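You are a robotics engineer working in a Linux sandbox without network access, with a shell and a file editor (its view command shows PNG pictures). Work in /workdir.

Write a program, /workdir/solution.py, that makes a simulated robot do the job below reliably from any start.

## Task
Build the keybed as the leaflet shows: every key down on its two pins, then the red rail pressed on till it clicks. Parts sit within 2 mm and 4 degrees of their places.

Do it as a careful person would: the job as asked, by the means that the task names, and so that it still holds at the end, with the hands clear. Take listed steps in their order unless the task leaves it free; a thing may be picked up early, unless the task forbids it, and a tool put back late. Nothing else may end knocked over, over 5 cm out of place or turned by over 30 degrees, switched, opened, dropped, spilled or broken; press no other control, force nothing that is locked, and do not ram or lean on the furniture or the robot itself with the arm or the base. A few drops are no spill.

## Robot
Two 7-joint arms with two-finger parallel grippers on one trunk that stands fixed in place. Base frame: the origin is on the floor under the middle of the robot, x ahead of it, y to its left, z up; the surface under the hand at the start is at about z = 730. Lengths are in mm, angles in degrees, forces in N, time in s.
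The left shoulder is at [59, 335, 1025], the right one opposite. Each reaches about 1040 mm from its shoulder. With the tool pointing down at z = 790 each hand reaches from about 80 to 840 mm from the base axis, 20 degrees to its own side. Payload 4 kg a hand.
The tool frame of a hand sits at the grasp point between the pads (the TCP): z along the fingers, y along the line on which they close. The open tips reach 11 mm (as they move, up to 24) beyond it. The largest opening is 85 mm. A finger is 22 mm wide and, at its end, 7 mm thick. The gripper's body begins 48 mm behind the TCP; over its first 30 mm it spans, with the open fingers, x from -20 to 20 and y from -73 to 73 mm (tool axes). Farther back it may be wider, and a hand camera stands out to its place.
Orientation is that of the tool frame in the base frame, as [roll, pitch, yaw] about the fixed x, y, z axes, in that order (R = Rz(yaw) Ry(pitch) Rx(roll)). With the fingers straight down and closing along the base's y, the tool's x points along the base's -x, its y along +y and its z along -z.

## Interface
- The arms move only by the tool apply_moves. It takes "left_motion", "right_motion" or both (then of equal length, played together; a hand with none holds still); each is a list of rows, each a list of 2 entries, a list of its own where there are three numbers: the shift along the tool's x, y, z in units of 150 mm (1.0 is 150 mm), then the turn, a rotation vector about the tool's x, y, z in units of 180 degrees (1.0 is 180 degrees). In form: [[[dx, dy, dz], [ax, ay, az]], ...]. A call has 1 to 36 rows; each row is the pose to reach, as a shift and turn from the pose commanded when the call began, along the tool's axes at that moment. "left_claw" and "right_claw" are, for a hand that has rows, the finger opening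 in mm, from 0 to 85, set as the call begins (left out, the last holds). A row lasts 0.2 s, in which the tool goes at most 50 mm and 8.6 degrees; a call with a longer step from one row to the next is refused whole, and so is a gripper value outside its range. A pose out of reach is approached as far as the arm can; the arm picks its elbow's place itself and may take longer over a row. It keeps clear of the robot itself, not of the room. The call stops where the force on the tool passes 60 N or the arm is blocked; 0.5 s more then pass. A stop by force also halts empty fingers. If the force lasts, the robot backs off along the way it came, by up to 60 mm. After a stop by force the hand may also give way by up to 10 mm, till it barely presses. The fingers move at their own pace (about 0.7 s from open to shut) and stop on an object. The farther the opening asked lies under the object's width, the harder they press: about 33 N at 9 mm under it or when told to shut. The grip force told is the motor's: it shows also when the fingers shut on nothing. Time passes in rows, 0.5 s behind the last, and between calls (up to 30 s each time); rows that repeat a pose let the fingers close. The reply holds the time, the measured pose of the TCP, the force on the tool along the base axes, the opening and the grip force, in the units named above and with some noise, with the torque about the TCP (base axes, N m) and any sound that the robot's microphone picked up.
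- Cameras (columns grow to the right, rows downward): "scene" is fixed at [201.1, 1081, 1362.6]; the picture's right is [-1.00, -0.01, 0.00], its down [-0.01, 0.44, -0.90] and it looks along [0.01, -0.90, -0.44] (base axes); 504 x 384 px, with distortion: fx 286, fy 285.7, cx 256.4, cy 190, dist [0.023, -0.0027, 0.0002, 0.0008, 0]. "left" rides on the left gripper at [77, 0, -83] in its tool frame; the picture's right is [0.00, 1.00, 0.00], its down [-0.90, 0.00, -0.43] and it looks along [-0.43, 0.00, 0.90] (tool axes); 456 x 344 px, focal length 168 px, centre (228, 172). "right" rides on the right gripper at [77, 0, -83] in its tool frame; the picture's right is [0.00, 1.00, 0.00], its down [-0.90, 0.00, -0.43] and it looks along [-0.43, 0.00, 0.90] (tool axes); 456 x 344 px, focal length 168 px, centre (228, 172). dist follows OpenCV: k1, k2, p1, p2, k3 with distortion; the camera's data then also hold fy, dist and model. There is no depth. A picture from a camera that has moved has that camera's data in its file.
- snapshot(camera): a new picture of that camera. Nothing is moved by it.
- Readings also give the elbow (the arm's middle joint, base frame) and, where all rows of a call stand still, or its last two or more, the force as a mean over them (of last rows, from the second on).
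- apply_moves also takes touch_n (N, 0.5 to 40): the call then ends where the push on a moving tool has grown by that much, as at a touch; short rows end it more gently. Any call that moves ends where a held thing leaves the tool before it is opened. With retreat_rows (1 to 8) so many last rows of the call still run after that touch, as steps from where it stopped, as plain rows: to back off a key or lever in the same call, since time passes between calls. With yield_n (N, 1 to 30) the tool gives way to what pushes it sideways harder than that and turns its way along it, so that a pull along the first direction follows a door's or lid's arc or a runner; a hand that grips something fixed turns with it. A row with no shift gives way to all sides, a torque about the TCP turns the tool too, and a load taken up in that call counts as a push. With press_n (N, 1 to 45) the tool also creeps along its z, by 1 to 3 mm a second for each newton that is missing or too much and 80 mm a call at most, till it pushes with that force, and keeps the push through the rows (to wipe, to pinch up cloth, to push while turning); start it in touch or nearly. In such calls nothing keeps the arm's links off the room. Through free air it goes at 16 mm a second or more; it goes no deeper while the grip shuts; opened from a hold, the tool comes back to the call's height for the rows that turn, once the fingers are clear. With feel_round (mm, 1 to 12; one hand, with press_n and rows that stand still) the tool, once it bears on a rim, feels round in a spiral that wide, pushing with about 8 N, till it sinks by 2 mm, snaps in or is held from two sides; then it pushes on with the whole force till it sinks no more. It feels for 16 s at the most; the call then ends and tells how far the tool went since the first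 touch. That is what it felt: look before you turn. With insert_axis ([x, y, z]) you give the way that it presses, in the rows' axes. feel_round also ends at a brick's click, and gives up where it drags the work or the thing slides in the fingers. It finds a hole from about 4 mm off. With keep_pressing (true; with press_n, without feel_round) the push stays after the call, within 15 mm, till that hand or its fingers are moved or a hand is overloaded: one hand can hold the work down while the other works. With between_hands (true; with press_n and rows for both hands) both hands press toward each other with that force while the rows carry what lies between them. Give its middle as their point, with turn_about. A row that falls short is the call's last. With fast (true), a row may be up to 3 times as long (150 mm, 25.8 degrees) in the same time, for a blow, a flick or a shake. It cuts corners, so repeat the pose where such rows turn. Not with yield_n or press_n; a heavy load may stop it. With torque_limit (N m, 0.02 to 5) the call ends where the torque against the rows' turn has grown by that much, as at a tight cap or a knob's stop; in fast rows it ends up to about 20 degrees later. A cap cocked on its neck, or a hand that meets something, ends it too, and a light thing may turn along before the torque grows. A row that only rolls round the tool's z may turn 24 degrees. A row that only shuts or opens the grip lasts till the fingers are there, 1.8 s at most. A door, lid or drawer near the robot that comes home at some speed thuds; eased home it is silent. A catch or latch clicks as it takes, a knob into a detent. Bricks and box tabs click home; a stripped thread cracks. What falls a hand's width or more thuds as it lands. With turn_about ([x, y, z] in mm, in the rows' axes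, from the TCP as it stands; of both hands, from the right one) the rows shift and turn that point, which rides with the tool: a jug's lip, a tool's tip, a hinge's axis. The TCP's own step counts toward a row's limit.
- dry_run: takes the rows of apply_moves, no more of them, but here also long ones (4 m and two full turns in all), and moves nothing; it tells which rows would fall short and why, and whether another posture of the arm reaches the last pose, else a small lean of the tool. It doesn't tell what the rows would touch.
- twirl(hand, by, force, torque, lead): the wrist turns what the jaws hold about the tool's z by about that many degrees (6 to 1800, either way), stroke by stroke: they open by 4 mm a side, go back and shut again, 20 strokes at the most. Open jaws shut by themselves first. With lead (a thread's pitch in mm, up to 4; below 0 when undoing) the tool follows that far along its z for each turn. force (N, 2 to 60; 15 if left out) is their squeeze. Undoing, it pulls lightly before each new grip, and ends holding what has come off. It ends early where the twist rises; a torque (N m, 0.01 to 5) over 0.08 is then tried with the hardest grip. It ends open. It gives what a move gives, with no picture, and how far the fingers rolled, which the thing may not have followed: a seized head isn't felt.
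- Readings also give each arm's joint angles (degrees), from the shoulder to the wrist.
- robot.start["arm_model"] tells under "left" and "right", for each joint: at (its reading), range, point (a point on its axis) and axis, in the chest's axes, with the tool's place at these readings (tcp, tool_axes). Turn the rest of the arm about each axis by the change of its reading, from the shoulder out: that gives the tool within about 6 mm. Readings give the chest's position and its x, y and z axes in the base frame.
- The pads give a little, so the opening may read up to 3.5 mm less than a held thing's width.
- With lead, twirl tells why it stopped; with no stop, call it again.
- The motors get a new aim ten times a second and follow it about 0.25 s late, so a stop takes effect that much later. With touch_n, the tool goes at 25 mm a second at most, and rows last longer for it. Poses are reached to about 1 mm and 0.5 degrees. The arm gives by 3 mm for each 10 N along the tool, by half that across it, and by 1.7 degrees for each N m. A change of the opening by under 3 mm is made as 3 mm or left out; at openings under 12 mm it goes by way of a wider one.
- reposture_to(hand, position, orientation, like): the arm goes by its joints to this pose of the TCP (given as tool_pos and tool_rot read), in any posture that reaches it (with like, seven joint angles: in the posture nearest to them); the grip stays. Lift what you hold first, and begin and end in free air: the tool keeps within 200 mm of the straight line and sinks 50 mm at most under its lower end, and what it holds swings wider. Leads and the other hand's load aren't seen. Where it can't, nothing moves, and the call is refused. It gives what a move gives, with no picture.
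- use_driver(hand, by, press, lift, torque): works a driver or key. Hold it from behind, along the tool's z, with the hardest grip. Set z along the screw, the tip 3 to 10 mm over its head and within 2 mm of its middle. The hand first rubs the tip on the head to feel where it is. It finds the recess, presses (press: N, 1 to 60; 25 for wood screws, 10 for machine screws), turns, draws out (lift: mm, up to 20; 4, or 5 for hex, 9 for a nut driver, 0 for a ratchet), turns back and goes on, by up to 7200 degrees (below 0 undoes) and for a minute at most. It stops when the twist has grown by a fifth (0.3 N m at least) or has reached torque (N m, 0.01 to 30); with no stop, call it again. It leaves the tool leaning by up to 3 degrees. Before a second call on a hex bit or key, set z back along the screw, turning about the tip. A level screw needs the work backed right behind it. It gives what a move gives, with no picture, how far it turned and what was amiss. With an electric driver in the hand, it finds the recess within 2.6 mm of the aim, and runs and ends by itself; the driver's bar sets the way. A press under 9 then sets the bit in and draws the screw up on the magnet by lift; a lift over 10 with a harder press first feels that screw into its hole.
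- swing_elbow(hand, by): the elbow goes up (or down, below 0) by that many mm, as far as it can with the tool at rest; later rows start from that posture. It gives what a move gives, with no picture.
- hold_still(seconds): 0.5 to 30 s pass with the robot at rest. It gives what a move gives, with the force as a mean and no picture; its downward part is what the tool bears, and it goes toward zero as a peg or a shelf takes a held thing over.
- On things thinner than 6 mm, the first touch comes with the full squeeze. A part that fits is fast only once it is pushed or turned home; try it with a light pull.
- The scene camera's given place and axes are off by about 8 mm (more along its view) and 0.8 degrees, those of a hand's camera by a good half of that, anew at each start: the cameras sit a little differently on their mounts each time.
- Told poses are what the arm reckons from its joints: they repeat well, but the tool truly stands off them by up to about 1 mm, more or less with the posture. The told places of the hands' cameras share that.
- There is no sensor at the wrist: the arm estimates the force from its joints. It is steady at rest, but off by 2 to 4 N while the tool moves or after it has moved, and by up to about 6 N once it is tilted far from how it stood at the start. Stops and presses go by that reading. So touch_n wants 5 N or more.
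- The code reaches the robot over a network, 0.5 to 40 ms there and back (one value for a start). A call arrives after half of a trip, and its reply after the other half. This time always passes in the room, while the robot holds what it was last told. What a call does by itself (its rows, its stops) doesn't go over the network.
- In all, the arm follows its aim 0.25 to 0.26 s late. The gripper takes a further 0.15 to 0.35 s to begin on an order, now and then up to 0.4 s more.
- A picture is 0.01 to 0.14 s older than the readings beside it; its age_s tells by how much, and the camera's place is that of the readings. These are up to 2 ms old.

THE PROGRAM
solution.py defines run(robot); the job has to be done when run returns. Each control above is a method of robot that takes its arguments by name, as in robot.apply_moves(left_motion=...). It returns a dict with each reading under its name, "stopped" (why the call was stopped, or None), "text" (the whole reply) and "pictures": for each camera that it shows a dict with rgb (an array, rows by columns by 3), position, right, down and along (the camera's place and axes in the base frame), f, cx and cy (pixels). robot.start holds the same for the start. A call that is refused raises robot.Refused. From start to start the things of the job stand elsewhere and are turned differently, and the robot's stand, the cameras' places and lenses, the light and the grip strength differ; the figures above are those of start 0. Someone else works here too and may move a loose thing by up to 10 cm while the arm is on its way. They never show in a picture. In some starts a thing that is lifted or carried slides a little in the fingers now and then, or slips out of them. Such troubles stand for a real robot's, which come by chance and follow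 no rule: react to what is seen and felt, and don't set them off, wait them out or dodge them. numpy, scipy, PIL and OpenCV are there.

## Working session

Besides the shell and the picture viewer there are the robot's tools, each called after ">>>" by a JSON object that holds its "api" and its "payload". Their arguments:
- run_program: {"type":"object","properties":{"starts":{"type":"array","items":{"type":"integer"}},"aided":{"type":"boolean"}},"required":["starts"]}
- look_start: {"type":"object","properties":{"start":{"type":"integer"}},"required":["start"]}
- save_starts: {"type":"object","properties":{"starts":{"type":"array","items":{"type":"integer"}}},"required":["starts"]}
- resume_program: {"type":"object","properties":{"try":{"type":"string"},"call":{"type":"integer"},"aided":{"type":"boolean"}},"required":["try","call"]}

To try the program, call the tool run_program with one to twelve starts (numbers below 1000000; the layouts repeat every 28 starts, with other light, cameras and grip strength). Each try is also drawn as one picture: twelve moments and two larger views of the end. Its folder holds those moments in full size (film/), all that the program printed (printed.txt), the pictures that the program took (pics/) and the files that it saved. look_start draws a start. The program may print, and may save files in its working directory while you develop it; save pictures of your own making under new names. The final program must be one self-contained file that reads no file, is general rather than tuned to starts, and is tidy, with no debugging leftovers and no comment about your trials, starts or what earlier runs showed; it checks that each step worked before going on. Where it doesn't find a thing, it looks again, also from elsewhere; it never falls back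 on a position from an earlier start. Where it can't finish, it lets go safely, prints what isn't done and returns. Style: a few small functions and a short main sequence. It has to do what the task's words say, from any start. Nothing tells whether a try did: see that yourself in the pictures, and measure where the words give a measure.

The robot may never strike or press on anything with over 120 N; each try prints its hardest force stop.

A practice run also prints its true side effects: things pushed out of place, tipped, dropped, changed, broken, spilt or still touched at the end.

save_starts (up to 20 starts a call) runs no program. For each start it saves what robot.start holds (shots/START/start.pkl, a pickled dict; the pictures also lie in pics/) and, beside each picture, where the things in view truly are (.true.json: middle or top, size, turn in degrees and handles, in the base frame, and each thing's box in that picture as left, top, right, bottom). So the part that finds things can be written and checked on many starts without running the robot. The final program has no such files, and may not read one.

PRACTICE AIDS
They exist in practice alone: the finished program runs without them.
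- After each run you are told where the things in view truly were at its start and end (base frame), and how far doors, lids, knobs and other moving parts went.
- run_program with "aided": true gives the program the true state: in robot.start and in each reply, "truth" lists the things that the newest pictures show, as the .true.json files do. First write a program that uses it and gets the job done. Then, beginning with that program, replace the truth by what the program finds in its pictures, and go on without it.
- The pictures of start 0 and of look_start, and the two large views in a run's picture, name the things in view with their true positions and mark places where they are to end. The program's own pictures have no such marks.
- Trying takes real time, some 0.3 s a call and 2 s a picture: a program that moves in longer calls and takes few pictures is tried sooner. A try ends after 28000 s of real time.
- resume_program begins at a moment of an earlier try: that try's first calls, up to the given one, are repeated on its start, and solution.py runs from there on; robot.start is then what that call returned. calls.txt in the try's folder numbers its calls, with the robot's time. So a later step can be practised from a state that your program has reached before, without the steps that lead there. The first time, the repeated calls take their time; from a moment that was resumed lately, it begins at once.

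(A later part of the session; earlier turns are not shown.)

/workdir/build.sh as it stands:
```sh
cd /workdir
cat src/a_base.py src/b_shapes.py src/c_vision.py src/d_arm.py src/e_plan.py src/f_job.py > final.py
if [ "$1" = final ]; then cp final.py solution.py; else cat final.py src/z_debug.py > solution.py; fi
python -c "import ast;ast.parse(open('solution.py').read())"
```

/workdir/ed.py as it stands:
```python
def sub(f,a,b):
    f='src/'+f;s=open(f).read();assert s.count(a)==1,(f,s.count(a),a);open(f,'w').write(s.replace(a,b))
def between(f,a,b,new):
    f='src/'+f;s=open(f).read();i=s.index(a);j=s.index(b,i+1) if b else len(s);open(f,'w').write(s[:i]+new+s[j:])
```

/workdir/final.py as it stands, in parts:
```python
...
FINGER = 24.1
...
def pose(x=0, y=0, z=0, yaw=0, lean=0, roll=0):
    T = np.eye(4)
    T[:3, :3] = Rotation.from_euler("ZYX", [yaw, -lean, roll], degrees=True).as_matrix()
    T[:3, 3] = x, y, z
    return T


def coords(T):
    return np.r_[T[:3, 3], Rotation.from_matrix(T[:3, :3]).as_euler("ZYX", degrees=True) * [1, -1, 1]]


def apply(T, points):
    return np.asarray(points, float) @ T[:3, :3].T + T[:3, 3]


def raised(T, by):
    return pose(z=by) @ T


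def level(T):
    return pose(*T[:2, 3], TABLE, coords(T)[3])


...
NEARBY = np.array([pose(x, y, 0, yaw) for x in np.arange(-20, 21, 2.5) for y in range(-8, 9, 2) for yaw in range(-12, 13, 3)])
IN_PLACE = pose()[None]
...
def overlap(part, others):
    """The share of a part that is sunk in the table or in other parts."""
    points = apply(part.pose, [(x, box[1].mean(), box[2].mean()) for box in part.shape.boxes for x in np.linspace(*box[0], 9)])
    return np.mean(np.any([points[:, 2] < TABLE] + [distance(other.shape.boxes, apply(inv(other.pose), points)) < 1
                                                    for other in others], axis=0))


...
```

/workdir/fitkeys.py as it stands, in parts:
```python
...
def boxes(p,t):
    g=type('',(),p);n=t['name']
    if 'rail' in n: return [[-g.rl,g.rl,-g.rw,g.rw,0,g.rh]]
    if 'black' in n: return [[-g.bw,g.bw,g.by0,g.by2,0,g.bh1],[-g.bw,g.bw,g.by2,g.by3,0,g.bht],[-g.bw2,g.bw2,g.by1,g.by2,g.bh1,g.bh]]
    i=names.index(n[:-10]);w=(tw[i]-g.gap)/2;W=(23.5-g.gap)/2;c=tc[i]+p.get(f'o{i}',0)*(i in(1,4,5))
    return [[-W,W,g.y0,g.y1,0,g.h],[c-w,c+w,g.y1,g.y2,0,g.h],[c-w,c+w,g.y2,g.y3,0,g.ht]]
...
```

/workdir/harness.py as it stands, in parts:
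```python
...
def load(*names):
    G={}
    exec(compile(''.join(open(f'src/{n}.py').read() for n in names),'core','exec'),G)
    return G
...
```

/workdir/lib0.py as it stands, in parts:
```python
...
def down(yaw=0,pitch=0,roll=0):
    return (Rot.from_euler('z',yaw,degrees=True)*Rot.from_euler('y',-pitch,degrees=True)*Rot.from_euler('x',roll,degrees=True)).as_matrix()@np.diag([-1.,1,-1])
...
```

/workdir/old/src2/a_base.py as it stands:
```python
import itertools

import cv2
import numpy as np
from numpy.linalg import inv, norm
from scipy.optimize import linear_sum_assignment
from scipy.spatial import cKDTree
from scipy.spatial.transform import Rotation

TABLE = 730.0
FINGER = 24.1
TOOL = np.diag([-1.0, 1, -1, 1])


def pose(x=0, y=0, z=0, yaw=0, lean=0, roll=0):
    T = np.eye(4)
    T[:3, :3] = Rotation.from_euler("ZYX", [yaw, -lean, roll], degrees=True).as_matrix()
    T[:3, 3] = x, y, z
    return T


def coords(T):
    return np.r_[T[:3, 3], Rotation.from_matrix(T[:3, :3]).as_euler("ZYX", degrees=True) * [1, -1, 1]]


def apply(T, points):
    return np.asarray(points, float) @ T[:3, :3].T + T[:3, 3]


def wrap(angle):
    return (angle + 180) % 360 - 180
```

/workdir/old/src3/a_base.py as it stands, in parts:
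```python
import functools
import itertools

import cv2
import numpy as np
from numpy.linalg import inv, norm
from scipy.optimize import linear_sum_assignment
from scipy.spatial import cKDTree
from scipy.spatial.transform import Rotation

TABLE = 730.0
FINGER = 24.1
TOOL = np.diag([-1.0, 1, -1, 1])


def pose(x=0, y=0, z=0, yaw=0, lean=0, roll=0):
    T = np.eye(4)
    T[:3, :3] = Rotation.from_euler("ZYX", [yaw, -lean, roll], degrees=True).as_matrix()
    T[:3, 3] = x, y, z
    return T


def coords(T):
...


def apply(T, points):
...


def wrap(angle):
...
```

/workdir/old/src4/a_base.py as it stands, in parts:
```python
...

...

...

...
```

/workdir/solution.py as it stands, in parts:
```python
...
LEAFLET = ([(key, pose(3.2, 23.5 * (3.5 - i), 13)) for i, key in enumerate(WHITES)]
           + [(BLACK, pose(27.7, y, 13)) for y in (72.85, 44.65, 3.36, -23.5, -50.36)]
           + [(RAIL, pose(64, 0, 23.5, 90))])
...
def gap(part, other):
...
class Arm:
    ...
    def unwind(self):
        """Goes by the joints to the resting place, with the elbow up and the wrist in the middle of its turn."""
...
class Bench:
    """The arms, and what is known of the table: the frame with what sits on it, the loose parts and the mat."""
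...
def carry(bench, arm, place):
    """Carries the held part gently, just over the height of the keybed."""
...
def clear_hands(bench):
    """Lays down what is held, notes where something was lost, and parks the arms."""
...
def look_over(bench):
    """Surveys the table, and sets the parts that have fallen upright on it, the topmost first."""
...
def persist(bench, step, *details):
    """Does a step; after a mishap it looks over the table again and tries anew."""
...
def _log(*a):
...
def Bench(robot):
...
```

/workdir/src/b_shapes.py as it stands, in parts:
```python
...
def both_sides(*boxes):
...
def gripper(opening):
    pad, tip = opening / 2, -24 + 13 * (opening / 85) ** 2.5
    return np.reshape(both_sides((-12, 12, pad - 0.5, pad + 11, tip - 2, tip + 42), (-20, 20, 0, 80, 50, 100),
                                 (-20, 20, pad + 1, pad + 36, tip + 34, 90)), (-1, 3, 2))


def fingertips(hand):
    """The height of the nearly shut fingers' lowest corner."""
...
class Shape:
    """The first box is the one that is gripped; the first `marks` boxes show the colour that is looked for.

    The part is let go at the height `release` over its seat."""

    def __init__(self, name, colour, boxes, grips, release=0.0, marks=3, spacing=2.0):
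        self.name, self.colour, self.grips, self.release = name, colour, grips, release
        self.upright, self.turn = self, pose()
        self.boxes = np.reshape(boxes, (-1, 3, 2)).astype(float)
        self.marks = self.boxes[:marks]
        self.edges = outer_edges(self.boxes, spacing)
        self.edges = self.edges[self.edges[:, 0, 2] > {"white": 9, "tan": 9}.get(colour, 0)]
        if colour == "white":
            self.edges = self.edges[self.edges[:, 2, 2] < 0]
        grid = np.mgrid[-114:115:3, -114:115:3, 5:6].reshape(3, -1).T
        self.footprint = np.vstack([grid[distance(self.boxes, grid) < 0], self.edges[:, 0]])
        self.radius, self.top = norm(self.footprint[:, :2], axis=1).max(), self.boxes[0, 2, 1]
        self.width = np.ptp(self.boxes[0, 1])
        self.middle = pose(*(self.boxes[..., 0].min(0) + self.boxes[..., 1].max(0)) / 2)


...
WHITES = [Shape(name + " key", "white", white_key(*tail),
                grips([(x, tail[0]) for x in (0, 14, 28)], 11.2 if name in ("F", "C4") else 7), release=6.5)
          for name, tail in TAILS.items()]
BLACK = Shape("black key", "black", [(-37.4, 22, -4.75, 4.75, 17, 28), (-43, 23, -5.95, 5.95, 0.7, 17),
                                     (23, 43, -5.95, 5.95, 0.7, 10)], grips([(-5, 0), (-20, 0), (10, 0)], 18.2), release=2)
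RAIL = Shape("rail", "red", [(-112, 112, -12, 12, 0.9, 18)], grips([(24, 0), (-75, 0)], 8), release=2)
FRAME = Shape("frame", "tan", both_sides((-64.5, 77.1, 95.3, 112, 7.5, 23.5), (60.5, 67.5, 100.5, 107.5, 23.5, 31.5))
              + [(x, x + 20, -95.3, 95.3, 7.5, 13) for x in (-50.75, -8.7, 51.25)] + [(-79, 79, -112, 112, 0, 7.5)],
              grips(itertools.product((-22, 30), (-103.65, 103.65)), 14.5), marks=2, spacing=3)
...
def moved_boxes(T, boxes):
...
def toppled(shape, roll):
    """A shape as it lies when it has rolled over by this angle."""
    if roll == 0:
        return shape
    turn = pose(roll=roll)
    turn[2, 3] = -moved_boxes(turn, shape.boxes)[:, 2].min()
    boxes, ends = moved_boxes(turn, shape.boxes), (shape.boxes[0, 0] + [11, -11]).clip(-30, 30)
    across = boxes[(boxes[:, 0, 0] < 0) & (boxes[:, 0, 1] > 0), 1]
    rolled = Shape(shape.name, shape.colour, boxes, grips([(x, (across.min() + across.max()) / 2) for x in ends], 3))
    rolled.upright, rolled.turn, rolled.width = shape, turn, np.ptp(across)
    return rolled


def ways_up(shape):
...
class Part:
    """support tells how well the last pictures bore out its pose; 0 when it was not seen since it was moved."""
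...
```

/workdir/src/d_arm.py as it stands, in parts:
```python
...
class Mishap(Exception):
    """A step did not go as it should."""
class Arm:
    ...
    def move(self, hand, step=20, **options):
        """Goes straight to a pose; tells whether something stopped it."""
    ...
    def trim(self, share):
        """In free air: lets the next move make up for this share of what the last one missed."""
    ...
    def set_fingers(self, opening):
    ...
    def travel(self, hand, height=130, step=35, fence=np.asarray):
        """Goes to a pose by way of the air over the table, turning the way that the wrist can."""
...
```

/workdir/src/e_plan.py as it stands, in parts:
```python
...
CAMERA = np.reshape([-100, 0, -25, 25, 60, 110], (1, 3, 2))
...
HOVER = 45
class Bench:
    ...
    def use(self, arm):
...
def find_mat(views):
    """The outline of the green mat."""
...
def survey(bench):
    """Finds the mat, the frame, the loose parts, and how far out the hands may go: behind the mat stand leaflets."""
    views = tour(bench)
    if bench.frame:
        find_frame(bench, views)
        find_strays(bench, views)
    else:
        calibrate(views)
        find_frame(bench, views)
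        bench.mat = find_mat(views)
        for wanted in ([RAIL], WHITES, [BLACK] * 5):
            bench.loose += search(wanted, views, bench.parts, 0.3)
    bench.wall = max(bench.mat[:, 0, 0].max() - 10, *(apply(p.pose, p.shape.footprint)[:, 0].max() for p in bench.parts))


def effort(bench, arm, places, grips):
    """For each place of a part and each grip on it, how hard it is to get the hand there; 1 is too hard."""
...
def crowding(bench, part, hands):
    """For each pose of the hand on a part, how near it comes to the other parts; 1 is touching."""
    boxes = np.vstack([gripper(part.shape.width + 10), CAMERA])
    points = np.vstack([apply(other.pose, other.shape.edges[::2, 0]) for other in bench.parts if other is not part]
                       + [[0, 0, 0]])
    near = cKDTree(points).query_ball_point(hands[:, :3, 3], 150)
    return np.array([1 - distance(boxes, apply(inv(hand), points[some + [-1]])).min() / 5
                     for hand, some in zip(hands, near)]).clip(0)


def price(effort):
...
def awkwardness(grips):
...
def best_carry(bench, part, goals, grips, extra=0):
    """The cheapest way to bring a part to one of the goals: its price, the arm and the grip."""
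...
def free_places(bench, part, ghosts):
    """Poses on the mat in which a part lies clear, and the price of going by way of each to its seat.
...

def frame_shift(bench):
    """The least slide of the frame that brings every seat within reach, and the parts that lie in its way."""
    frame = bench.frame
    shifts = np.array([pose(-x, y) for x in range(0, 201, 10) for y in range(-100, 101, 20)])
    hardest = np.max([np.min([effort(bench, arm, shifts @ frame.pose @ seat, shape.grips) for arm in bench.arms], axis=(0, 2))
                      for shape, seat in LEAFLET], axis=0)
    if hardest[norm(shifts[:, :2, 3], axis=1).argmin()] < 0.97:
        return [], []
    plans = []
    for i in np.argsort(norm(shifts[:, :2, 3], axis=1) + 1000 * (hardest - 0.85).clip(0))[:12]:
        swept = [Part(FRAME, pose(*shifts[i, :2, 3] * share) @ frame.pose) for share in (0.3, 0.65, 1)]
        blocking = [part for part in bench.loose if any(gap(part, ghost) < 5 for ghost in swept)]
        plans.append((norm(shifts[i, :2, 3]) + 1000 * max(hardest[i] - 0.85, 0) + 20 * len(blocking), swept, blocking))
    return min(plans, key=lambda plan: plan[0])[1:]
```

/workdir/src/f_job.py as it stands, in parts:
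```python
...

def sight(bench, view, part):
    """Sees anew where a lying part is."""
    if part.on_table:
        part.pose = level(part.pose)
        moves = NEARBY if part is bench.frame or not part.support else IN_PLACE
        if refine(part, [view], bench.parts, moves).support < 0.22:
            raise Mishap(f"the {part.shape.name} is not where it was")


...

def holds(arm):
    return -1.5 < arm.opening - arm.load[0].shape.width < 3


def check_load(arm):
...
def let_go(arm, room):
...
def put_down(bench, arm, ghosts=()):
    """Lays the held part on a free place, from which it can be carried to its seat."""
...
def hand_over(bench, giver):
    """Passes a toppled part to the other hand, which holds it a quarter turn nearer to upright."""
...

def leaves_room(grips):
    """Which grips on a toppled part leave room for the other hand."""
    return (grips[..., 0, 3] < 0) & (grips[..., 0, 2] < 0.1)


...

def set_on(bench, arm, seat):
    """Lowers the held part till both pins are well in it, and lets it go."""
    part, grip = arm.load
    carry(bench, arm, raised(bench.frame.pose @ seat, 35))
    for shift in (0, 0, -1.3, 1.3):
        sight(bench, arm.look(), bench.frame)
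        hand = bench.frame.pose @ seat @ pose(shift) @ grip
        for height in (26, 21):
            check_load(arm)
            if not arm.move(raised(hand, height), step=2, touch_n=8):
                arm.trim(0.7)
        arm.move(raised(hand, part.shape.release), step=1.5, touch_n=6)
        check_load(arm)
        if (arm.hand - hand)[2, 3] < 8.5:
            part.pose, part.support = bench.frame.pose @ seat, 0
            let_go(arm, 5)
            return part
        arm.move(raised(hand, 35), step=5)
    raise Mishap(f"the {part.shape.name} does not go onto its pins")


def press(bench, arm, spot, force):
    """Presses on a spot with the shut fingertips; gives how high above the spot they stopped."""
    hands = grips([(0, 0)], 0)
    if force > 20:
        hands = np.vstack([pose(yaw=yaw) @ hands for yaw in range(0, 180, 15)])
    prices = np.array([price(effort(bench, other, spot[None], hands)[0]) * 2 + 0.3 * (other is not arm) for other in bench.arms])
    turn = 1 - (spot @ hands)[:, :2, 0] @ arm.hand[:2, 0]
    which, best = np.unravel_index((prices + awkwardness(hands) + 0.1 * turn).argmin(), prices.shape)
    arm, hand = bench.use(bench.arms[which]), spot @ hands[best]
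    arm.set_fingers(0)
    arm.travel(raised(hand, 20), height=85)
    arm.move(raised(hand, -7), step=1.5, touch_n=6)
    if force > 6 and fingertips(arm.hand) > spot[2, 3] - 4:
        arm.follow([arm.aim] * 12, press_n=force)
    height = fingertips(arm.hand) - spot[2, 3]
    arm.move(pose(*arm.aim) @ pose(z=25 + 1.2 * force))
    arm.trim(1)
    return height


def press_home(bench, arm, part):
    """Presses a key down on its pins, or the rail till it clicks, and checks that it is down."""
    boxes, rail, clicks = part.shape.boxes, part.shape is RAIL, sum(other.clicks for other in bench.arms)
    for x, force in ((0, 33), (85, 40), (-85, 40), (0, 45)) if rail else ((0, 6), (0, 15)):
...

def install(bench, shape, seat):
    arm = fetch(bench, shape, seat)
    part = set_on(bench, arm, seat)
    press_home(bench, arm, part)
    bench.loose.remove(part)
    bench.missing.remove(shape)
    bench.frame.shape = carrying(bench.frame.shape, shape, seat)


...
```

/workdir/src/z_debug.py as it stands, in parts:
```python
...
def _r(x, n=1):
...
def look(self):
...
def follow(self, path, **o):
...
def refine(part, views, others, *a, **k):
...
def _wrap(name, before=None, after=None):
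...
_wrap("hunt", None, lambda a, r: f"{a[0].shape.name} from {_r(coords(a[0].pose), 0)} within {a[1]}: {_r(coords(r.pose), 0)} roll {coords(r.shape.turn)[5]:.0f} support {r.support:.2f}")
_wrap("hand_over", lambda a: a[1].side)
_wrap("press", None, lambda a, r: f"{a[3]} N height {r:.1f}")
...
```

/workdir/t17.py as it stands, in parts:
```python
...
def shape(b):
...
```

View /workdir/v/a.png

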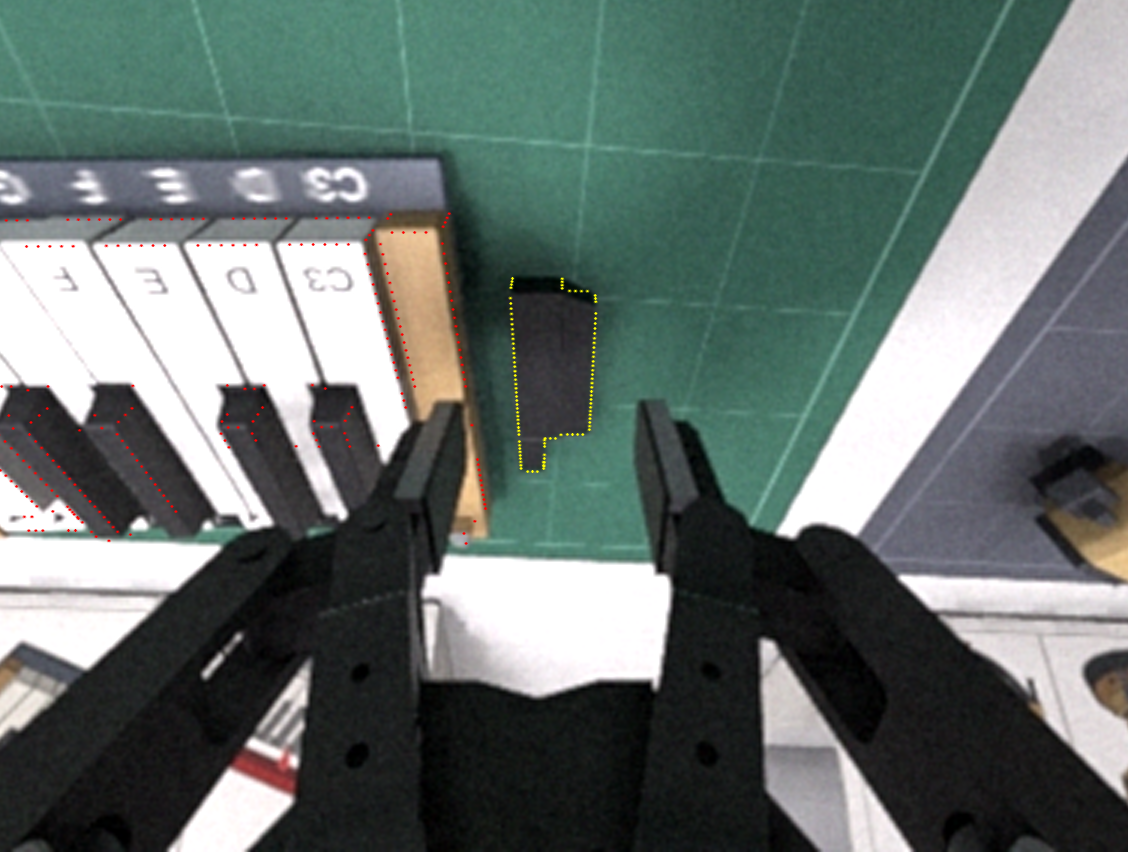

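```bash
cd /workdir && python - <<'E'
from ed import *
sub('b_shapes.py','''both_sides((-12, 12, pad - 0.5, pad + 11, tip - 2, tip + 42), (-20, 20, 0, 80, 50, 100),
                                 (-20, 20, pad + 1, pad + 36, tip + 34, 90)), (-1, 3, 2))''',
'''both_sides((-12, 12, pad - 0.5, pad + 9, tip - 1, tip + 42), (-10, 10, pad, pad + 16, tip + 10, 50),
                                 (-20, 20, pad + 1, pad + 36, tip + 34, 90), (-20, 20, 0, 80, 50, 100)), (-1, 3, 2))''')
sub('e_plan.py','''gripper(part.shape.width + 10), CAMERA])''','''gripper(part.shape.width + 5), CAMERA])''')
sub('e_plan.py','''points[some + [-1]])).min() / 5''','''points[some + [-1]])).min() / 7''')
sub('e_plan.py','''        bench.mat = find_mat(views)
''','''        bench.mat = find_mat(views)
        bench.wall = bench.mat[:, 0, 0].max() - 10
''')
sub('e_plan.py','''max(bench.mat[:, 0, 0].max() - 10, *(apply(p.pose, p.shape.footprint)[:, 0].max() for p in bench.parts))''',
 '''max(bench.wall, *(apply(part.pose, part.shape.footprint)[:, 0].max() for part in bench.parts))''')
between('e_plan.py','    if hardest[norm(','        swept = [','''    lengths = norm(shifts[:, :2, 3], axis=1)
    if hardest[lengths.argmin()] < 0.93:
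        return [], []
    plans, prices = [], lengths + 1000 * (hardest - 0.7).clip(0)
    for i in prices.argsort()[:12]:
''')
sub('e_plan.py','''(norm(shifts[i, :2, 3]) + 1000 * max(hardest[i] - 0.85, 0) + 20 * len(blocking), swept, blocking)''','''(prices[i] + 20 * len(blocking), swept, blocking)''')
between('f_job.py','def sight(','def holds(','''def sight(bench, arm, part):
    """Sees anew where a lying part is."""
    if arm.load:
        arm.load[0].pose = arm.hand @ inv(arm.load[1])
    if part.on_table:
        view, expected = arm.look(), level(part.pose)
        seen = max((refine(Part(part.shape, expected), [view], [p for p in bench.parts if p is not part], moves)
                    for moves in ([IN_PLACE, NEARBY] if part is bench.frame or not part.support else [IN_PLACE])),
                   key=lambda seen: seen.support)
        if seen.support < (0.25 if part.shape.colour == "black" else 0.44) - 0.02 * bench.mishaps:
            raise Mishap(f"the {part.shape.name} is not where it was")
        part.pose, part.support = seen.pose, seen.support


def take(bench, arm, part, grip):
    """Shuts the fingers on a lying part."""
    bench.use(arm).set_fingers(45)
    arm.travel(raised(part.pose @ grip, HOVER))
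    sight(bench, arm, part)
    hand = part.pose @ grip
    arm.set_fingers(part.shape.width + (10 if crowding(bench, part, hand[None])[0] < 0.5 else 5))
    arm.move(raised(hand, 28))
    arm.trim(0.7)
    if arm.move(hand, step=4, touch_n=8) and (arm.hand - hand)[2, 3] > 4:
        arm.move(raised(hand, 28), step=8)
        raise Mishap(f"the fingers came down on something at the {part.shape.name}")
    arm.set_fingers(0)
    arm.load = part, pose(*np.where([1, 0, 1, 0, 1, 0], coords(inv(part.pose) @ arm.hand), coords(grip)))
    check_load(arm)


''')
between('f_job.py','def leaves_room(','def set_on(','''def touch(bench, arm, spot, turns=(0,)):
    """Sets shut fingertips lightly on a spot, best with the given arm; gives the arm that did."""
    hands = np.vstack([pose(yaw=yaw) @ grips([(0, 0)], 0) for yaw in turns])
    prices = np.array([price(effort(bench, other, spot[None], hands)[0]) * 2 + 0.3 * (other is not arm) for other in bench.arms])
    turn = 1 - (spot @ hands)[:, :2, 0] @ arm.hand[:2, 0]
    which, best = np.unravel_index((prices + awkwardness(hands) + 0.1 * turn).argmin(), prices.shape)
    arm, hand = bench.use(bench.arms[which]), spot @ hands[best]
    arm.set_fingers(0)
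    arm.travel(raised(hand, 20), height=85)
    arm.move(raised(hand, -7), step=1.5, touch_n=6)
    return arm


def back_off(arm, by):
    arm.move(pose(*arm.aim) @ pose(z=by))
    arm.trim(1)


def draw_out(bench, arm, part):
    """Slides a part away from what it lies against, with the fingertips on its top."""
    shift = way_out(bench, part)
    arm = touch(bench, arm, part.pose @ part.shape.spot)
    arm.move(shift @ pose(*arm.aim), step=3, press_n=6)
    back_off(arm, 35)
    part.pose, part.support = shift @ part.pose, 0


def leaves_room(grips):
    """Which grips on a toppled part leave room for the other hand."""
    return (grips[..., 0, 3] < 0) & (grips[..., 0, 2] < 0.1)


def lay_aside(bench, part, ghosts=()):
    """Moves a part to a free place; a toppled one is turned on the way."""
    places, prices = free_places(bench, part, list(ghosts))
    grips, fallen = part.shape.grips, part.shape is not part.shape.upright
    if not fallen:
        grips = np.vstack([grips @ pose(z=-FINGER) @ pose(roll=roll) @ pose(z=FINGER) for roll in (0, 7, -7, 14, -14)])
    _, arm, grip = best_carry(bench, part, places, grips, prices[:, None] + 3 * (fallen & ~leaves_room(grips)))
    if crowding(bench, part, (part.pose @ grip)[None])[0] > 1 - 0.1 * bench.mishaps // 3 * 3:
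        return draw_out(bench, arm, part)
    take(bench, arm, part, grip)
    put_down(bench, hand_over(bench, arm) if fallen and leaves_room(grip) else arm, ghosts)


def bring_frame_near(bench):
    """Slides the empty frame toward the robot, if some of its seats are out of reach."""
    for _ in range(5):
        swept, blocking = frame_shift(bench)
        if not swept:
            return
        for part in blocking:
            lay_aside(bench, part, swept)
        _, arm, grip = best_carry(bench, bench.frame, swept[-1].pose[None], FRAME.grips)
        take(bench, arm, bench.frame, grip)
        goal = pose(*(swept[-1].pose - bench.frame.pose)[:2, 3]) @ pose(*arm.aim)
        if not arm.move(goal, step=4, touch_n=25):
            arm.trim(1)
            arm.move(goal, step=2, touch_n=20)
        bench.frame.pose = level(arm.hand @ inv(grip))
        let_go(arm, 10)
        arm.set_fingers(45)
        back_off(arm, 20)
        sight(bench, arm, bench.frame)
    raise Mishap("the frame cannot be brought within reach")


def fetch(bench, shape, seat):
    """Takes up a part of this shape, in a grip that also serves at its seat; if there is none, it moves the part first."""
    for bearable in (2, 2, 2, 13):
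        parts, plans = [part for part in bench.loose if part.shape is shape], []
        if not parts:
            raise Mishap(f"the {shape.name} is not to be seen")
        for part in parts * (1 + (shape is RAIL)):
            part.pose = part.pose @ pose(yaw=180 * (shape is RAIL))
            plans.append((*best_carry(bench, part, (bench.frame.pose @ seat)[None], shape.grips), part, part.pose))
        cost, arm, grip, part, part.pose = min(plans, key=lambda plan: plan[0])
        if cost < bearable:
            take(bench, arm, part, grip)
            return arm
        lay_aside(bench, part)
    raise Mishap(f"the {shape.name} cannot be brought to its seat")


''')
sub('f_job.py','''> 1 - 0.1 * bench.mishaps // 3 * 3:''','''> (1 if bench.mishaps % 3 < 2 else 0.5):''')
sub('f_job.py','''    for shift in (0, 0, -1.3, 1.3):
        sight(bench, arm.look(), bench.frame)
        hand = bench.frame.pose @ seat @ pose(shift) @ grip''','''    for shift in ((0, 0), (0, 0), (-1.3, 0), (1.3, 0), (0, -0.9), (0, 0.9)):
        sight(bench, arm, bench.frame)
        hand = bench.frame.pose @ seat @ pose(*shift) @ grip''')
between('f_job.py','def press(','def install(','''def press(bench, arm, spot, force):
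    """Presses on a spot with the shut fingertips; gives how high above the spot they stopped."""
    arm = touch(bench, arm, spot, range(0, 180, 15) if force > 20 else (0,))
    if force > 6 and fingertips(arm.hand) > spot[2, 3] - 4:
        arm.follow([arm.aim] * 12, press_n=force)
    height = fingertips(arm.hand) - spot[2, 3]
    back_off(arm, 25 + 1.2 * force)
    return height


def press_home(bench, arm, part):
    """Presses a key down on its pins, or the rail till it clicks, and checks that it is down."""
    rail, clicks = part.shape is RAIL, sum(other.clicks for other in bench.arms)
    for x, force in ((0, 33), (85, 40), (-85, 40), (0, 45)) if rail else ((0, 6), (0, 15)):
        height = press(bench, arm, part.pose @ part.shape.spot @ pose(x), force)
        clicked = sum(other.clicks for other in bench.arms) > clicks
        if -3 < height < 1.5 and (clicked or not rail) or force == 45 and abs(height) < 0.8:
            return
    part.pose = raised(part.pose, height)
    raise Mishap(f"the {part.shape.name} is not down in its place")


''')
sub('b_shapes.py','''        self.width = np.ptp(self.boxes[0, 1])
''','''        self.width, self.spot = np.ptp(self.boxes[0, 1]), pose(0, self.boxes[0, 1].mean(), self.top)
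''')
sub('b_shapes.py','''    The part is let go at the height `release` over its seat."""''','''    The part is let go at the height `release` over its seat, and pressed at the `spot`."""''')
sub('e_plan.py','''def frame_shift(bench):''','''def way_out(bench, part):
    """The short slide after which a crowded part is best to grip."""
    others, plans = [other for other in bench.parts if other is not part], []
    for angle in np.radians(range(0, 360, 20)):
        way = [pose(length * np.cos(angle), length * np.sin(angle)) for length in (10, 20, 32)]
        end = way[-1] @ part.pose
        plans.append((crowding(bench, part, end @ part.shape.grips[::3]).mean()
                      + 5 * sum(overlap(Part(part.shape, shift @ part.pose), others) for shift in way)
                      + max(40 - cv2.pointPolygonTest(bench.mat, tuple(end[:2, 3]), True), 0) / 20, way[-1]))
    return min(plans, key=lambda plan: plan[0])[1]


def frame_shift(bench):''')
sub('z_debug.py','''_wrap("hand_over"''','''_wrap("draw_out", lambda a: a[2].shape.name, lambda a, r: _r(coords(a[2].pose)))
_wrap("hand_over"''')
E
python - <<'E'
import sys;sys.path.insert(0,'/workdir')
from dbg import *
for s in [BLACK,WHITES[0],WHITES[2],RAIL]:
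    for t in ways_up(s): print(t.name,coords(t.spot)[:3],t.width,t.boxes[:,2].max())
E
cat t24.py
```

```text
black key [ 0.  0. 28.] 9.5 28.0
black key [  0.  -22.5  10.7] 27.299999999999997 11.900000000000004
black key [ 0.00000000e+00 -2.66453526e-15  1.10000000e+01] 11.900000000000002 27.3
black key [ 0.  22.5 10.7] 27.299999999999997 11.900000000000004
C3 key [ 0.   4.7 17. ] 12.9 17.0
C3 key [ 0.  -8.5 22.3] 16.999999999999996 22.300000000000004
C3 key [ 0.  -4.7 17. ] 12.900000000000002 17.0
C3 key [ 0.   8.5 12.9] 16.999999999999996 22.300000000000004
E key [ 0.  -4.7 17. ] 12.9 17.0
E key [ 0.  -8.5 12.9] 16.999999999999996 22.300000000000004
E key [ 0.   4.7 17. ] 12.900000000000002 17.0
E key [ 0.   8.5 22.3] 16.999999999999996 22.300000000000004
rail [ 0.  0. 18.] 24.0 18.0
rail [ 0.   -9.45 24.  ] 17.099999999999994 24.000000000000004
from dbg import *
class Rob: pass
def bench_of(s):
    r=Rob();r.start=pickle.load(open(f'shots/{s}/start.pkl','rb'))
    b=Bench(r);P=true_parts(G,truth(s));b.frame=[p for p in P if p.shape is FRAME][0];b.loose=[p for p in P if p.shape is not FRAME]
    V=[View(r.start['pictures'][a.side],a.mount,a.hand,85) for a in b.arms]
    find_mat(b,V+V)
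    return b
if __name__=='__main__':
  for s in range(int(sys.argv[1]),28,2):
    b=bench_of(s);t=time.time();sw,bl=frame_shift(b)
    if sw: b.frame.pose=sw[-1].pose
    C=[]
    for sh,seat in LEAFLET:
        ps=[p for p in b.loose if p.shape is sh]
        c,p=min(((best_carry(b,Part(sh,p.pose) if 0 else p,(b.frame.pose@seat)[None],sh.grips)[0],p) for p in ps),key=lambda x:x[0])
        if c>=2:
            pl,pr=free_places(b,p,[]);g=np.vstack([sh.grips@pose(z=-FINGER)@pose(roll=r)@pose(z=FINGER) for r in (0,7,-7,14,-14)])
            C.append((sh.name[:2],round(float(best_carry(b,p,pl,g,pr)[0]),1)))
        b.loose.remove(p);b.frame.shape=carrying(b.frame.shape,sh,seat)
    print(s,bool(sw),len(bl),C,f'{time.time()-t:.0f}s',flush=True)
```

```bash
cd /workdir && python - <<'E'
from ed import *
sub('b_shapes.py','''        self.width, self.spot = np.ptp(self.boxes[0, 1]), pose(0, self.boxes[0, 1].mean(), self.top)
''','''        self.waist = self.boxes[self.boxes[:, 0].prod(1) < 0]
        self.spot = pose(0, (self.waist[:, 1].min() + self.waist[:, 1].max()) / 2, self.waist[:, 2].max())
        self.width = np.ptp(self.boxes[0, 1])
''')
between('b_shapes.py','    boxes, ends = moved','    return rolled','''    rolled = Shape(shape.name, shape.colour, moved_boxes(turn, shape.boxes), None)
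    rolled.grips = grips([(x, rolled.spot[1, 3]) for x in (shape.boxes[0, 0] + [11, -11]).clip(-30, 30)], 3)
    rolled.upright, rolled.turn, rolled.width = shape, turn, np.ptp(rolled.waist[:, 1])
''')
E
sed -i 's/    find_mat(b,V+V)/    b.mat=find_mat(V+V);b.wall=max(b.mat[:,0,0].max()-10,*(apply(p.pose,p.shape.footprint)[:,0].max() for p in b.parts))/; s/best_carry(b,p,pl,g,pr)/best_carry(b,p,pl,g,pr[:,None])/; s/print(s,bool(sw),len(bl)/print(s,sw and (sw[-1].pose-f0)[:2,3].round().tolist(),len(bl)/; s/    if sw: b.frame.pose/    f0=b.frame.pose\n    if sw: b.frame.pose/' t24.py
export OMP_NUM_THREADS=1 OPENBLAS_NUM_THREADS=1; (python t24.py 0 > a0.txt 2>&1 & python t24.py 1 > a1.txt 2>&1; wait); sort -n a0.txt a1.txt
```

```text
0 [] 0 [('bl', 0.1)] 3s
1 [] 0 [('bl', 0.1)] 3s
2 [] 0 [('bl', 0.1), ('bl', 0.1)] 3s
3 [] 0 [('ra', 0.9)] 3s
4 [] 0 [] 2s
5 [-40.0, 0.0] 1 [('A ', 0.4), ('bl', 0.1)] 4s
6 [] 0 [('bl', 0.2), ('bl', 0.1)] 3s
7 [] 0 [('C4', 0.3), ('ra', 1.3)] 3s
8 [] 0 [('C4', 0.3), ('ra', 0.5)] 3s
9 [-50.0, 0.0] 1 [('C4', 0.2), ('bl', 0.2)] 3s
10 [] 0 [] 2s
11 [] 0 [('ra', 1.1)] 3s
12 [] 0 [('bl', 0.1)] 3s
13 [] 0 [('bl', 0.3), ('ra', 0.7)] 3s
14 [] 0 [] 2s
15 [] 0 [('D ', 0.1), ('bl', 0.1), ('bl', 0.2)] 4s
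16 [] 0 [('bl', 0.8)] 3s
17 [] 0 [] 2s
18 [-30.0, 0.0] 0 [('B ', 0.8), ('bl', 0.1), ('ra', 0.7)] 4s
19 [] 0 [('bl', 0.1), ('bl', 1.1), ('ra', 0.4)] 4s
20 [] 0 [('bl', 0.1)] 3s
21 [] 0 [('bl', 1.5), ('ra', 0.9)] 3s
22 [-40.0, 60.0] 2 [('bl', 12.7), ('ra', 0.7)] 4s
23 [] 0 [('bl', 0.1)] 3s
24 [-20.0, -20.0] 0 [] 2s
25 [] 0 [] 2s
26 [] 0 [] 2s
27 [-110.0, 0.0] 3 [('C3', 1.5), ('G ', 12.1), ('bl', 1.0), ('bl', 0.3), ('bl', 0.5)] 6s
```

```bash
cd /workdir && cp src/y_drop.py src/y_drop1.py && cat > src/y_drop.py <<'E'


def _run(robot):
    bench = Bench(robot)
    rng = np.random.default_rng(int(robot.start["pictures"]["left"]["rgb"].sum()))
    for arm in bench.arms:
        arm.unwind()
    persist(bench, bring_frame_near)
    for shape, seat in LEAFLET[:2]:
        persist(bench, install, shape, seat)
    for colour, roll in (("white", 0), ("black", 0), ("black", 55), ("black", -55)):
        try:
            parts = [p for p in bench.loose if p.shape.colour == colour and p.ready]
            for _ in range(600):
                part = parts[rng.integers(len(parts))]
                others = [p for p in bench.parts if p is not part]
                o = bench.frame if rng.random() < 0.6 else others[rng.integers(len(others))]
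                side = rng.choice([-1, 1])
                if o is bench.frame:
                    place = o.pose @ (pose(rng.uniform(-20, 20), side * 124, 0, rng.choice([0, 180])) if rng.random() < 0.5 else pose(-92, rng.uniform(-50, 50), 0, side * 90))
                else:
                    place = o.pose @ pose(0, side * 24, 0, rng.choice([0, 180]))
                place = level(place)
                if cv2.pointPolygonTest(bench.mat, tuple(place[:2, 3]), True) < 60 or min(gap(Part(part.shape, place), p) for p in others if p is not o) < 15:
                    continue
                place = raised(place, 36) @ pose(roll=roll)
                cost, arm, grip = best_carry(bench, part, place[None], part.shape.grips[abs(part.shape.grips[:, 2, 0]) < 0.2])
                if cost < 1.5:
                    break
            else:
                raise Mishap("no plan")
            take(bench, arm, part, grip)
            carry(bench, arm, place)
            if not roll:
                arm.move(raised(place, -18) @ grip, step=2, touch_n=6)
            part.pose, part.support = arm.hand @ inv(grip), 0
            _log("DROP", o.shape.name, part.shape.name, _r(coords(part.pose)))
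            let_go(arm, 8 + abs(roll) / 3)
        except Mishap:
            if not any(a.load for a in bench.arms):
                continue
        def tidy(bench):
            if not bench.mishaps:
                look_over(bench)
            for p in list(bench.loose):
                for _ in range(3):
                    if min(gap(p, q) for q in bench.parts if q is not p) < 12:
                        lay_aside(bench, p)
        try:
            persist(bench, tidy)
        except Mishap:
            break
    clear_hands(bench)
E
sh build.sh && cat src/y_drop.py >> solution.py
```

```text
(no output)
```

>>> {"api": "run_program", "payload": {"starts": [24,4,10], "aided": true}}

```text
start 24: the program ran to its end; ended at 1022 s after 459 calls; force stops 0; side effects: none; picture: runs/017_start24/film.png
truly, at the start (base frame, mm): keybed frame middle [733.0, 36.0, 747.0], turned -97.0 degrees; low c piano key middle [466.0, -281.0, 738.0], turned 138.0 degrees; black piano key middle [703.0, 286.0, 744.0], turned -86.0 degrees; d piano key middle [484.0, 177.0, 738.0], turned -88.0 degrees; black piano key middle [772.0, -284.0, 744.0], turned -81.0 degrees; e piano key middle [500.0, -119.0, 738.0], turned -89.0 degrees; f piano key middle [558.0, 30.0, 738.0], turned -70.0 degrees; black piano key middle [774.0, -146.0, 744.0], turned -106.0 degrees; g piano key middle [535.0, -172.0, 738.0], turned -88.0 degrees; black piano key middle [547.0, 266.0, 744.0], turned 98.0 degrees; a piano key middle [463.0, 328.0, 738.0], turned -178.0 degrees; black piano key middle [667.0, 220.0, 744.0], turned 143.0 degrees; b piano key middle [483.0, -45.0, 738.0], turned -94.0 degrees; high c piano key middle [548.0, 106.0, 738.0], turned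 -86.0 degrees; key rail middle [739.0, -203.0, 739.0], turned -5.0 degrees; claw arm middle [505.0, 451.0, 759.0], turned -75.0 degrees
truly, at the end (base frame, mm): keybed frame middle [718.0, 39.0, 747.0], turned -95.0 degrees; low c piano key middle [729.0, 121.0, 751.0], turned -96.0 degrees; black piano key middle [703.0, 286.0, 744.0], turned -86.0 degrees; d piano key middle [727.0, 97.0, 751.0], turned -95.0 degrees; black piano key middle [772.0, -284.0, 744.0], turned -81.0 degrees; e piano key middle [500.0, -119.0, 738.0], turned -89.0 degrees; f piano key middle [558.0, 30.0, 738.0], turned -70.0 degrees; black piano key middle [774.0, -146.0, 744.0], turned -106.0 degrees; g piano key middle [535.0, -172.0, 738.0], turned -88.0 degrees; black piano key middle [642.0, -101.0, 744.0], turned -110.0 degrees; a piano key middle [463.0, 328.0, 738.0], turned -178.0 degrees; black piano key middle [667.0, 220.0, 744.0], turned 143.0 degrees; b piano key middle [553.0, 243.0, 738.0], turned -85.0 degrees; high c piano key middle [548.0, 106.0, 738.0], turned -86.0 degrees; key rail middle [739.0, -203.0, 739.0], turned -5.0 degrees; brown mailer front wall middle [474.0, -515.0, 731.0], turned to 0.0 degrees (shut 90.0, open 0.0)
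truly, parts that move: brown mailer front wall turns from 90 (shut) to 0 (open) degrees: 0 at the start, 0 to 0 on the way, 0 at the end; brown mailer left wall top turns from 90 (shut) to 0 (open) degrees: -0 at the start, -0 to -0 on the way, -0 at the end; brown mailer left inner wall turns from 90 (shut) to 0 (open) degrees: -0 at the start, -0 to -0 on the way, -0 at the end; brown mailer left lid wing turns from 90 (shut) to 0 (open) degrees: 0 at the start, 0 to 0 on the way, 0 at the end; brown mailer tuck flap turns from 90 (shut) to 0 (open) degrees: -0 at the start, -0 to -0 on the way, -0 at the end; brown mailer left front ear turns from 90 (shut) to 0 (open) degrees: -0 at the start, -0 to -0 on the way, -0 at the end; brown mailer left outer wall turns from 90 (shut) to 0 (open) degrees: -0 at the start, -0 to -0 on the way, -0 at the end

start 4: the program ran to its end; ended at 1327 s after 589 calls; force stops 0; side effects: none; picture: runs/017_start4/film.png
truly, at the start (base frame, mm): keybed frame middle [649.0, 10.0, 747.0], turned -90.0 degrees; low c piano key middle [461.0, -51.0, 738.0], turned -95.0 degrees; black piano key middle [432.0, 228.0, 744.0], turned -83.0 degrees; d piano key middle [467.0, 102.0, 738.0], turned -91.0 degrees; black piano key middle [468.0, -304.0, 744.0], turned -169.0 degrees; e piano key middle [443.0, -175.0, 738.0], turned -87.0 degrees; f piano key middle [468.0, 0.0, 738.0], turned -84.0 degrees; black piano key middle [725.0, 184.0, 744.0], turned 82.0 degrees; g piano key middle [600.0, -297.0, 738.0], turned 137.0 degrees; black piano key middle [487.0, 303.0, 744.0], turned 56.0 degrees; a piano key middle [487.0, 163.0, 738.0], turned -90.0 degrees; black piano key middle [663.0, 249.0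, 744.0], turned 69.0 degrees; b piano key middle [462.0, -130.0, 738.0], turned -89.0 degrees; high c piano key middle [475.0, 55.0, 738.0], turned -85.0 degrees; key rail middle [735.0, -297.0, 739.0], turned -82.0 degrees; bent model leg middle [566.0, 385.0, 769.0], turned -70.0 degrees
truly, at the end (base frame, mm): keybed frame middle [649.0, 10.0, 747.0], turned -90.0 degrees; low c piano key middle [652.0, 92.0, 751.0], turned -90.0 degrees; d piano key middle [652.0, 69.0, 751.0], turned -90.0 degrees; black piano key middle [467.0, -76.0, 744.0], turned -130.0 degrees; e piano key middle [443.0, -175.0, 738.0], turned -87.0 degrees; f piano key middle [468.0, 0.0, 738.0], turned -84.0 degrees; black piano key middle [671.0, 155.0, 744.0], turned -90.0 degrees; g piano key middle [600.0, -297.0, 738.0], turned 137.0 degrees; black piano key middle [540.0, 125.0, 744.0], turned -50.0 degrees; a piano key middle [541.0, -100.0, 738.0], turned 30.0 degrees; black piano key middle [663.0, 249.0, 744.0], turned 69.0 degrees; b piano key middle [462.0, -130.0, 738.0], turned -89.0 degrees; high c piano key middle [475.0, 55.0, 738.0], turned -85.0 degrees; key rail middle [735.0, -297.0, 739.0], turned -82.0 degrees; brown mailer left front ear middle [425.0, -474.0, 731.0], turned to -0.0 degrees (shut 90.0, open 0.0); claw arm middle [455.0, 401.0, 759.0], turned -75.0 degrees
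truly, parts that move: brown mailer left front ear turns from 90 (shut) to 0 (open) degrees: -0 at the start, -0 to -0 on the way, -0 at the end; brown mailer left inner wall turns from 90 (shut) to 0 (open) degrees: -0 at the start, -0 to -0 on the way, -0 at the end; brown mailer left lid wing turns from 90 (shut) to 0 (open) degrees: 0 at the start, 0 to 0 on the way, 0 at the end; brown mailer front wall turns from 90 (shut) to 0 (open) degrees: 0 at the start, 0 to 0 on the way, 0 at the end; brown mailer left back ear turns from 90 (shut) to 0 (open) degrees: 0 at the start, 0 to 0 on the way, 0 at the end; brown mailer left outer wall turns from 90 (shut) to 0 (open) degrees: -0 at the start, -0 to -0 on the way, -0 at the end; brown mailer left wall top turns from 90 (shut) to 0 (open) degrees: -0 at the start, -0 to -0 on the way, -0 at the end
Trying again: the C3 key is not where it was
Trying again: the C3 key is not to be seen

start 10: the program ran to its end; ended at 2735 s after 1201 calls; force stops 0; side effects: none; picture: runs/017_start10/film.png
truly, at the start (base frame, mm): keybed frame middle [689.0, -105.0, 747.0], turned 90.0 degrees; low c piano key middle [457.0, -100.0, 738.0], turned -91.0 degrees; black piano key middle [584.0, 76.0, 744.0], turned 169.0 degrees; d piano key middle [442.0, 139.0, 738.0], turned 88.0 degrees; black piano key middle [442.0, -363.0, 744.0], turned 86.0 degrees; e piano key middle [427.0, -264.0, 738.0], turned -165.0 degrees; f piano key middle [448.0, -45.0, 738.0], turned -81.0 degrees; black piano key middle [755.0, 90.0, 744.0], turned 114.0 degrees; g piano key middle [701.0, -384.0, 738.0], turned -31.0 degrees; black piano key middle [723.0, 157.0, 744.0], turned 85.0 degrees; a piano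 key middle [499.0, 240.0, 738.0], turned 133.0 degrees; black piano key middle [508.0, 20.0, 744.0], turned -104.0 degrees; b piano key middle [507.0, -158.0, 738.0], turned -98.0 degrees; high c piano key middle [542.0, -263.0, 738.0], turned -177.0 degrees; key rail middle [693.0, -277.0, 739.0], turned 180.0 degrees; bent model leg middle [566.0, 335.0, 769.0], turned -70.0 degrees
truly, at the end (base frame, mm): keybed frame middle [689.0, -105.0, 747.0], turned 90.0 degrees; black piano key middle [584.0, 76.0, 744.0], turned 169.0 degrees; black piano key middle [442.0, -363.0, 744.0], turned 86.0 degrees; e piano key middle [427.0, -264.0, 738.0], turned -165.0 degrees; f piano key middle [448.0, -45.0, 738.0], turned -81.0 degrees; black piano key middle [716.0, 50.0, 744.0], turned 110.0 degrees; g piano key middle [701.0, -384.0, 738.0], turned -31.0 degrees; black piano key middle [565.0, -50.0, 744.0], turned 170.0 degrees; a piano key middle [664.0, 75.0, 738.0], turned 129.0 degrees; black piano key middle [542.0, 24.0, 744.0], turned 169.0 degrees; b piano key middle [507.0, -158.0, 738.0], turned -98.0 degrees; high c piano key middle [542.0, -263.0, 738.0], turned -177.0 degrees; key rail middle [693.0, -277.0, 739.0], turned 180.0 degrees; brown mailer left front ear middle [425.0, -524.0, 731.0], turned to -0.0 degrees (shut 90.0, open 0.0); model hip block middle [465.0, 490.0, 742.0], turned -78.0 degrees; brown mailer front wall middle [424.0, -615.0, 731.0], turned to 0.0 degrees (shut 90.0, open 0.0)
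truly, parts that move: brown mailer left front ear turns from 90 (shut) to 0 (open) degrees: -0 at the start, -0 to -0 on the way, -0 at the end; brown mailer left inner wall turns from 90 (shut) to 0 (open) degrees: -0 at the start, -0 to -0 on the way, -0 at the end; brown mailer left back ear turns from 90 (shut) to 0 (open) degrees: 0 at the start, 0 to 0 on the way, 0 at the end; brown mailer left lid wing turns from 90 (shut) to 0 (open) degrees: 0 at the start, 0 to 0 on the way, 0 at the end; brown mailer left wall top turns from 90 (shut) to 0 (open) degrees: -0 at the start, -0 to -0 on the way, -0 at the end; brown mailer front wall turns from 90 (shut) to 0 (open) degrees: 0 at the start, 0 to 0 on the way, 0 at the end; brown mailer left outer wall turns from 90 (shut) to 0 (open) degrees: -0 at the start, -0 to -0 on the way, -0 at the end; brown mailer back wall turns from 90 (shut) to 0 (open) degrees: -0 at the start, -0 to -0 on the way, -0 at the end
Trying again: the black key is not in the fingers
Trying again: the black key is not in the fingers
Trying again: the black key is not in the fingers
Trying again: the black key is not to be seen
Trying again: the black key is not to be seen
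Trying again: the black key is not in the fingers
Trying again: the black key is not in the fingers
```

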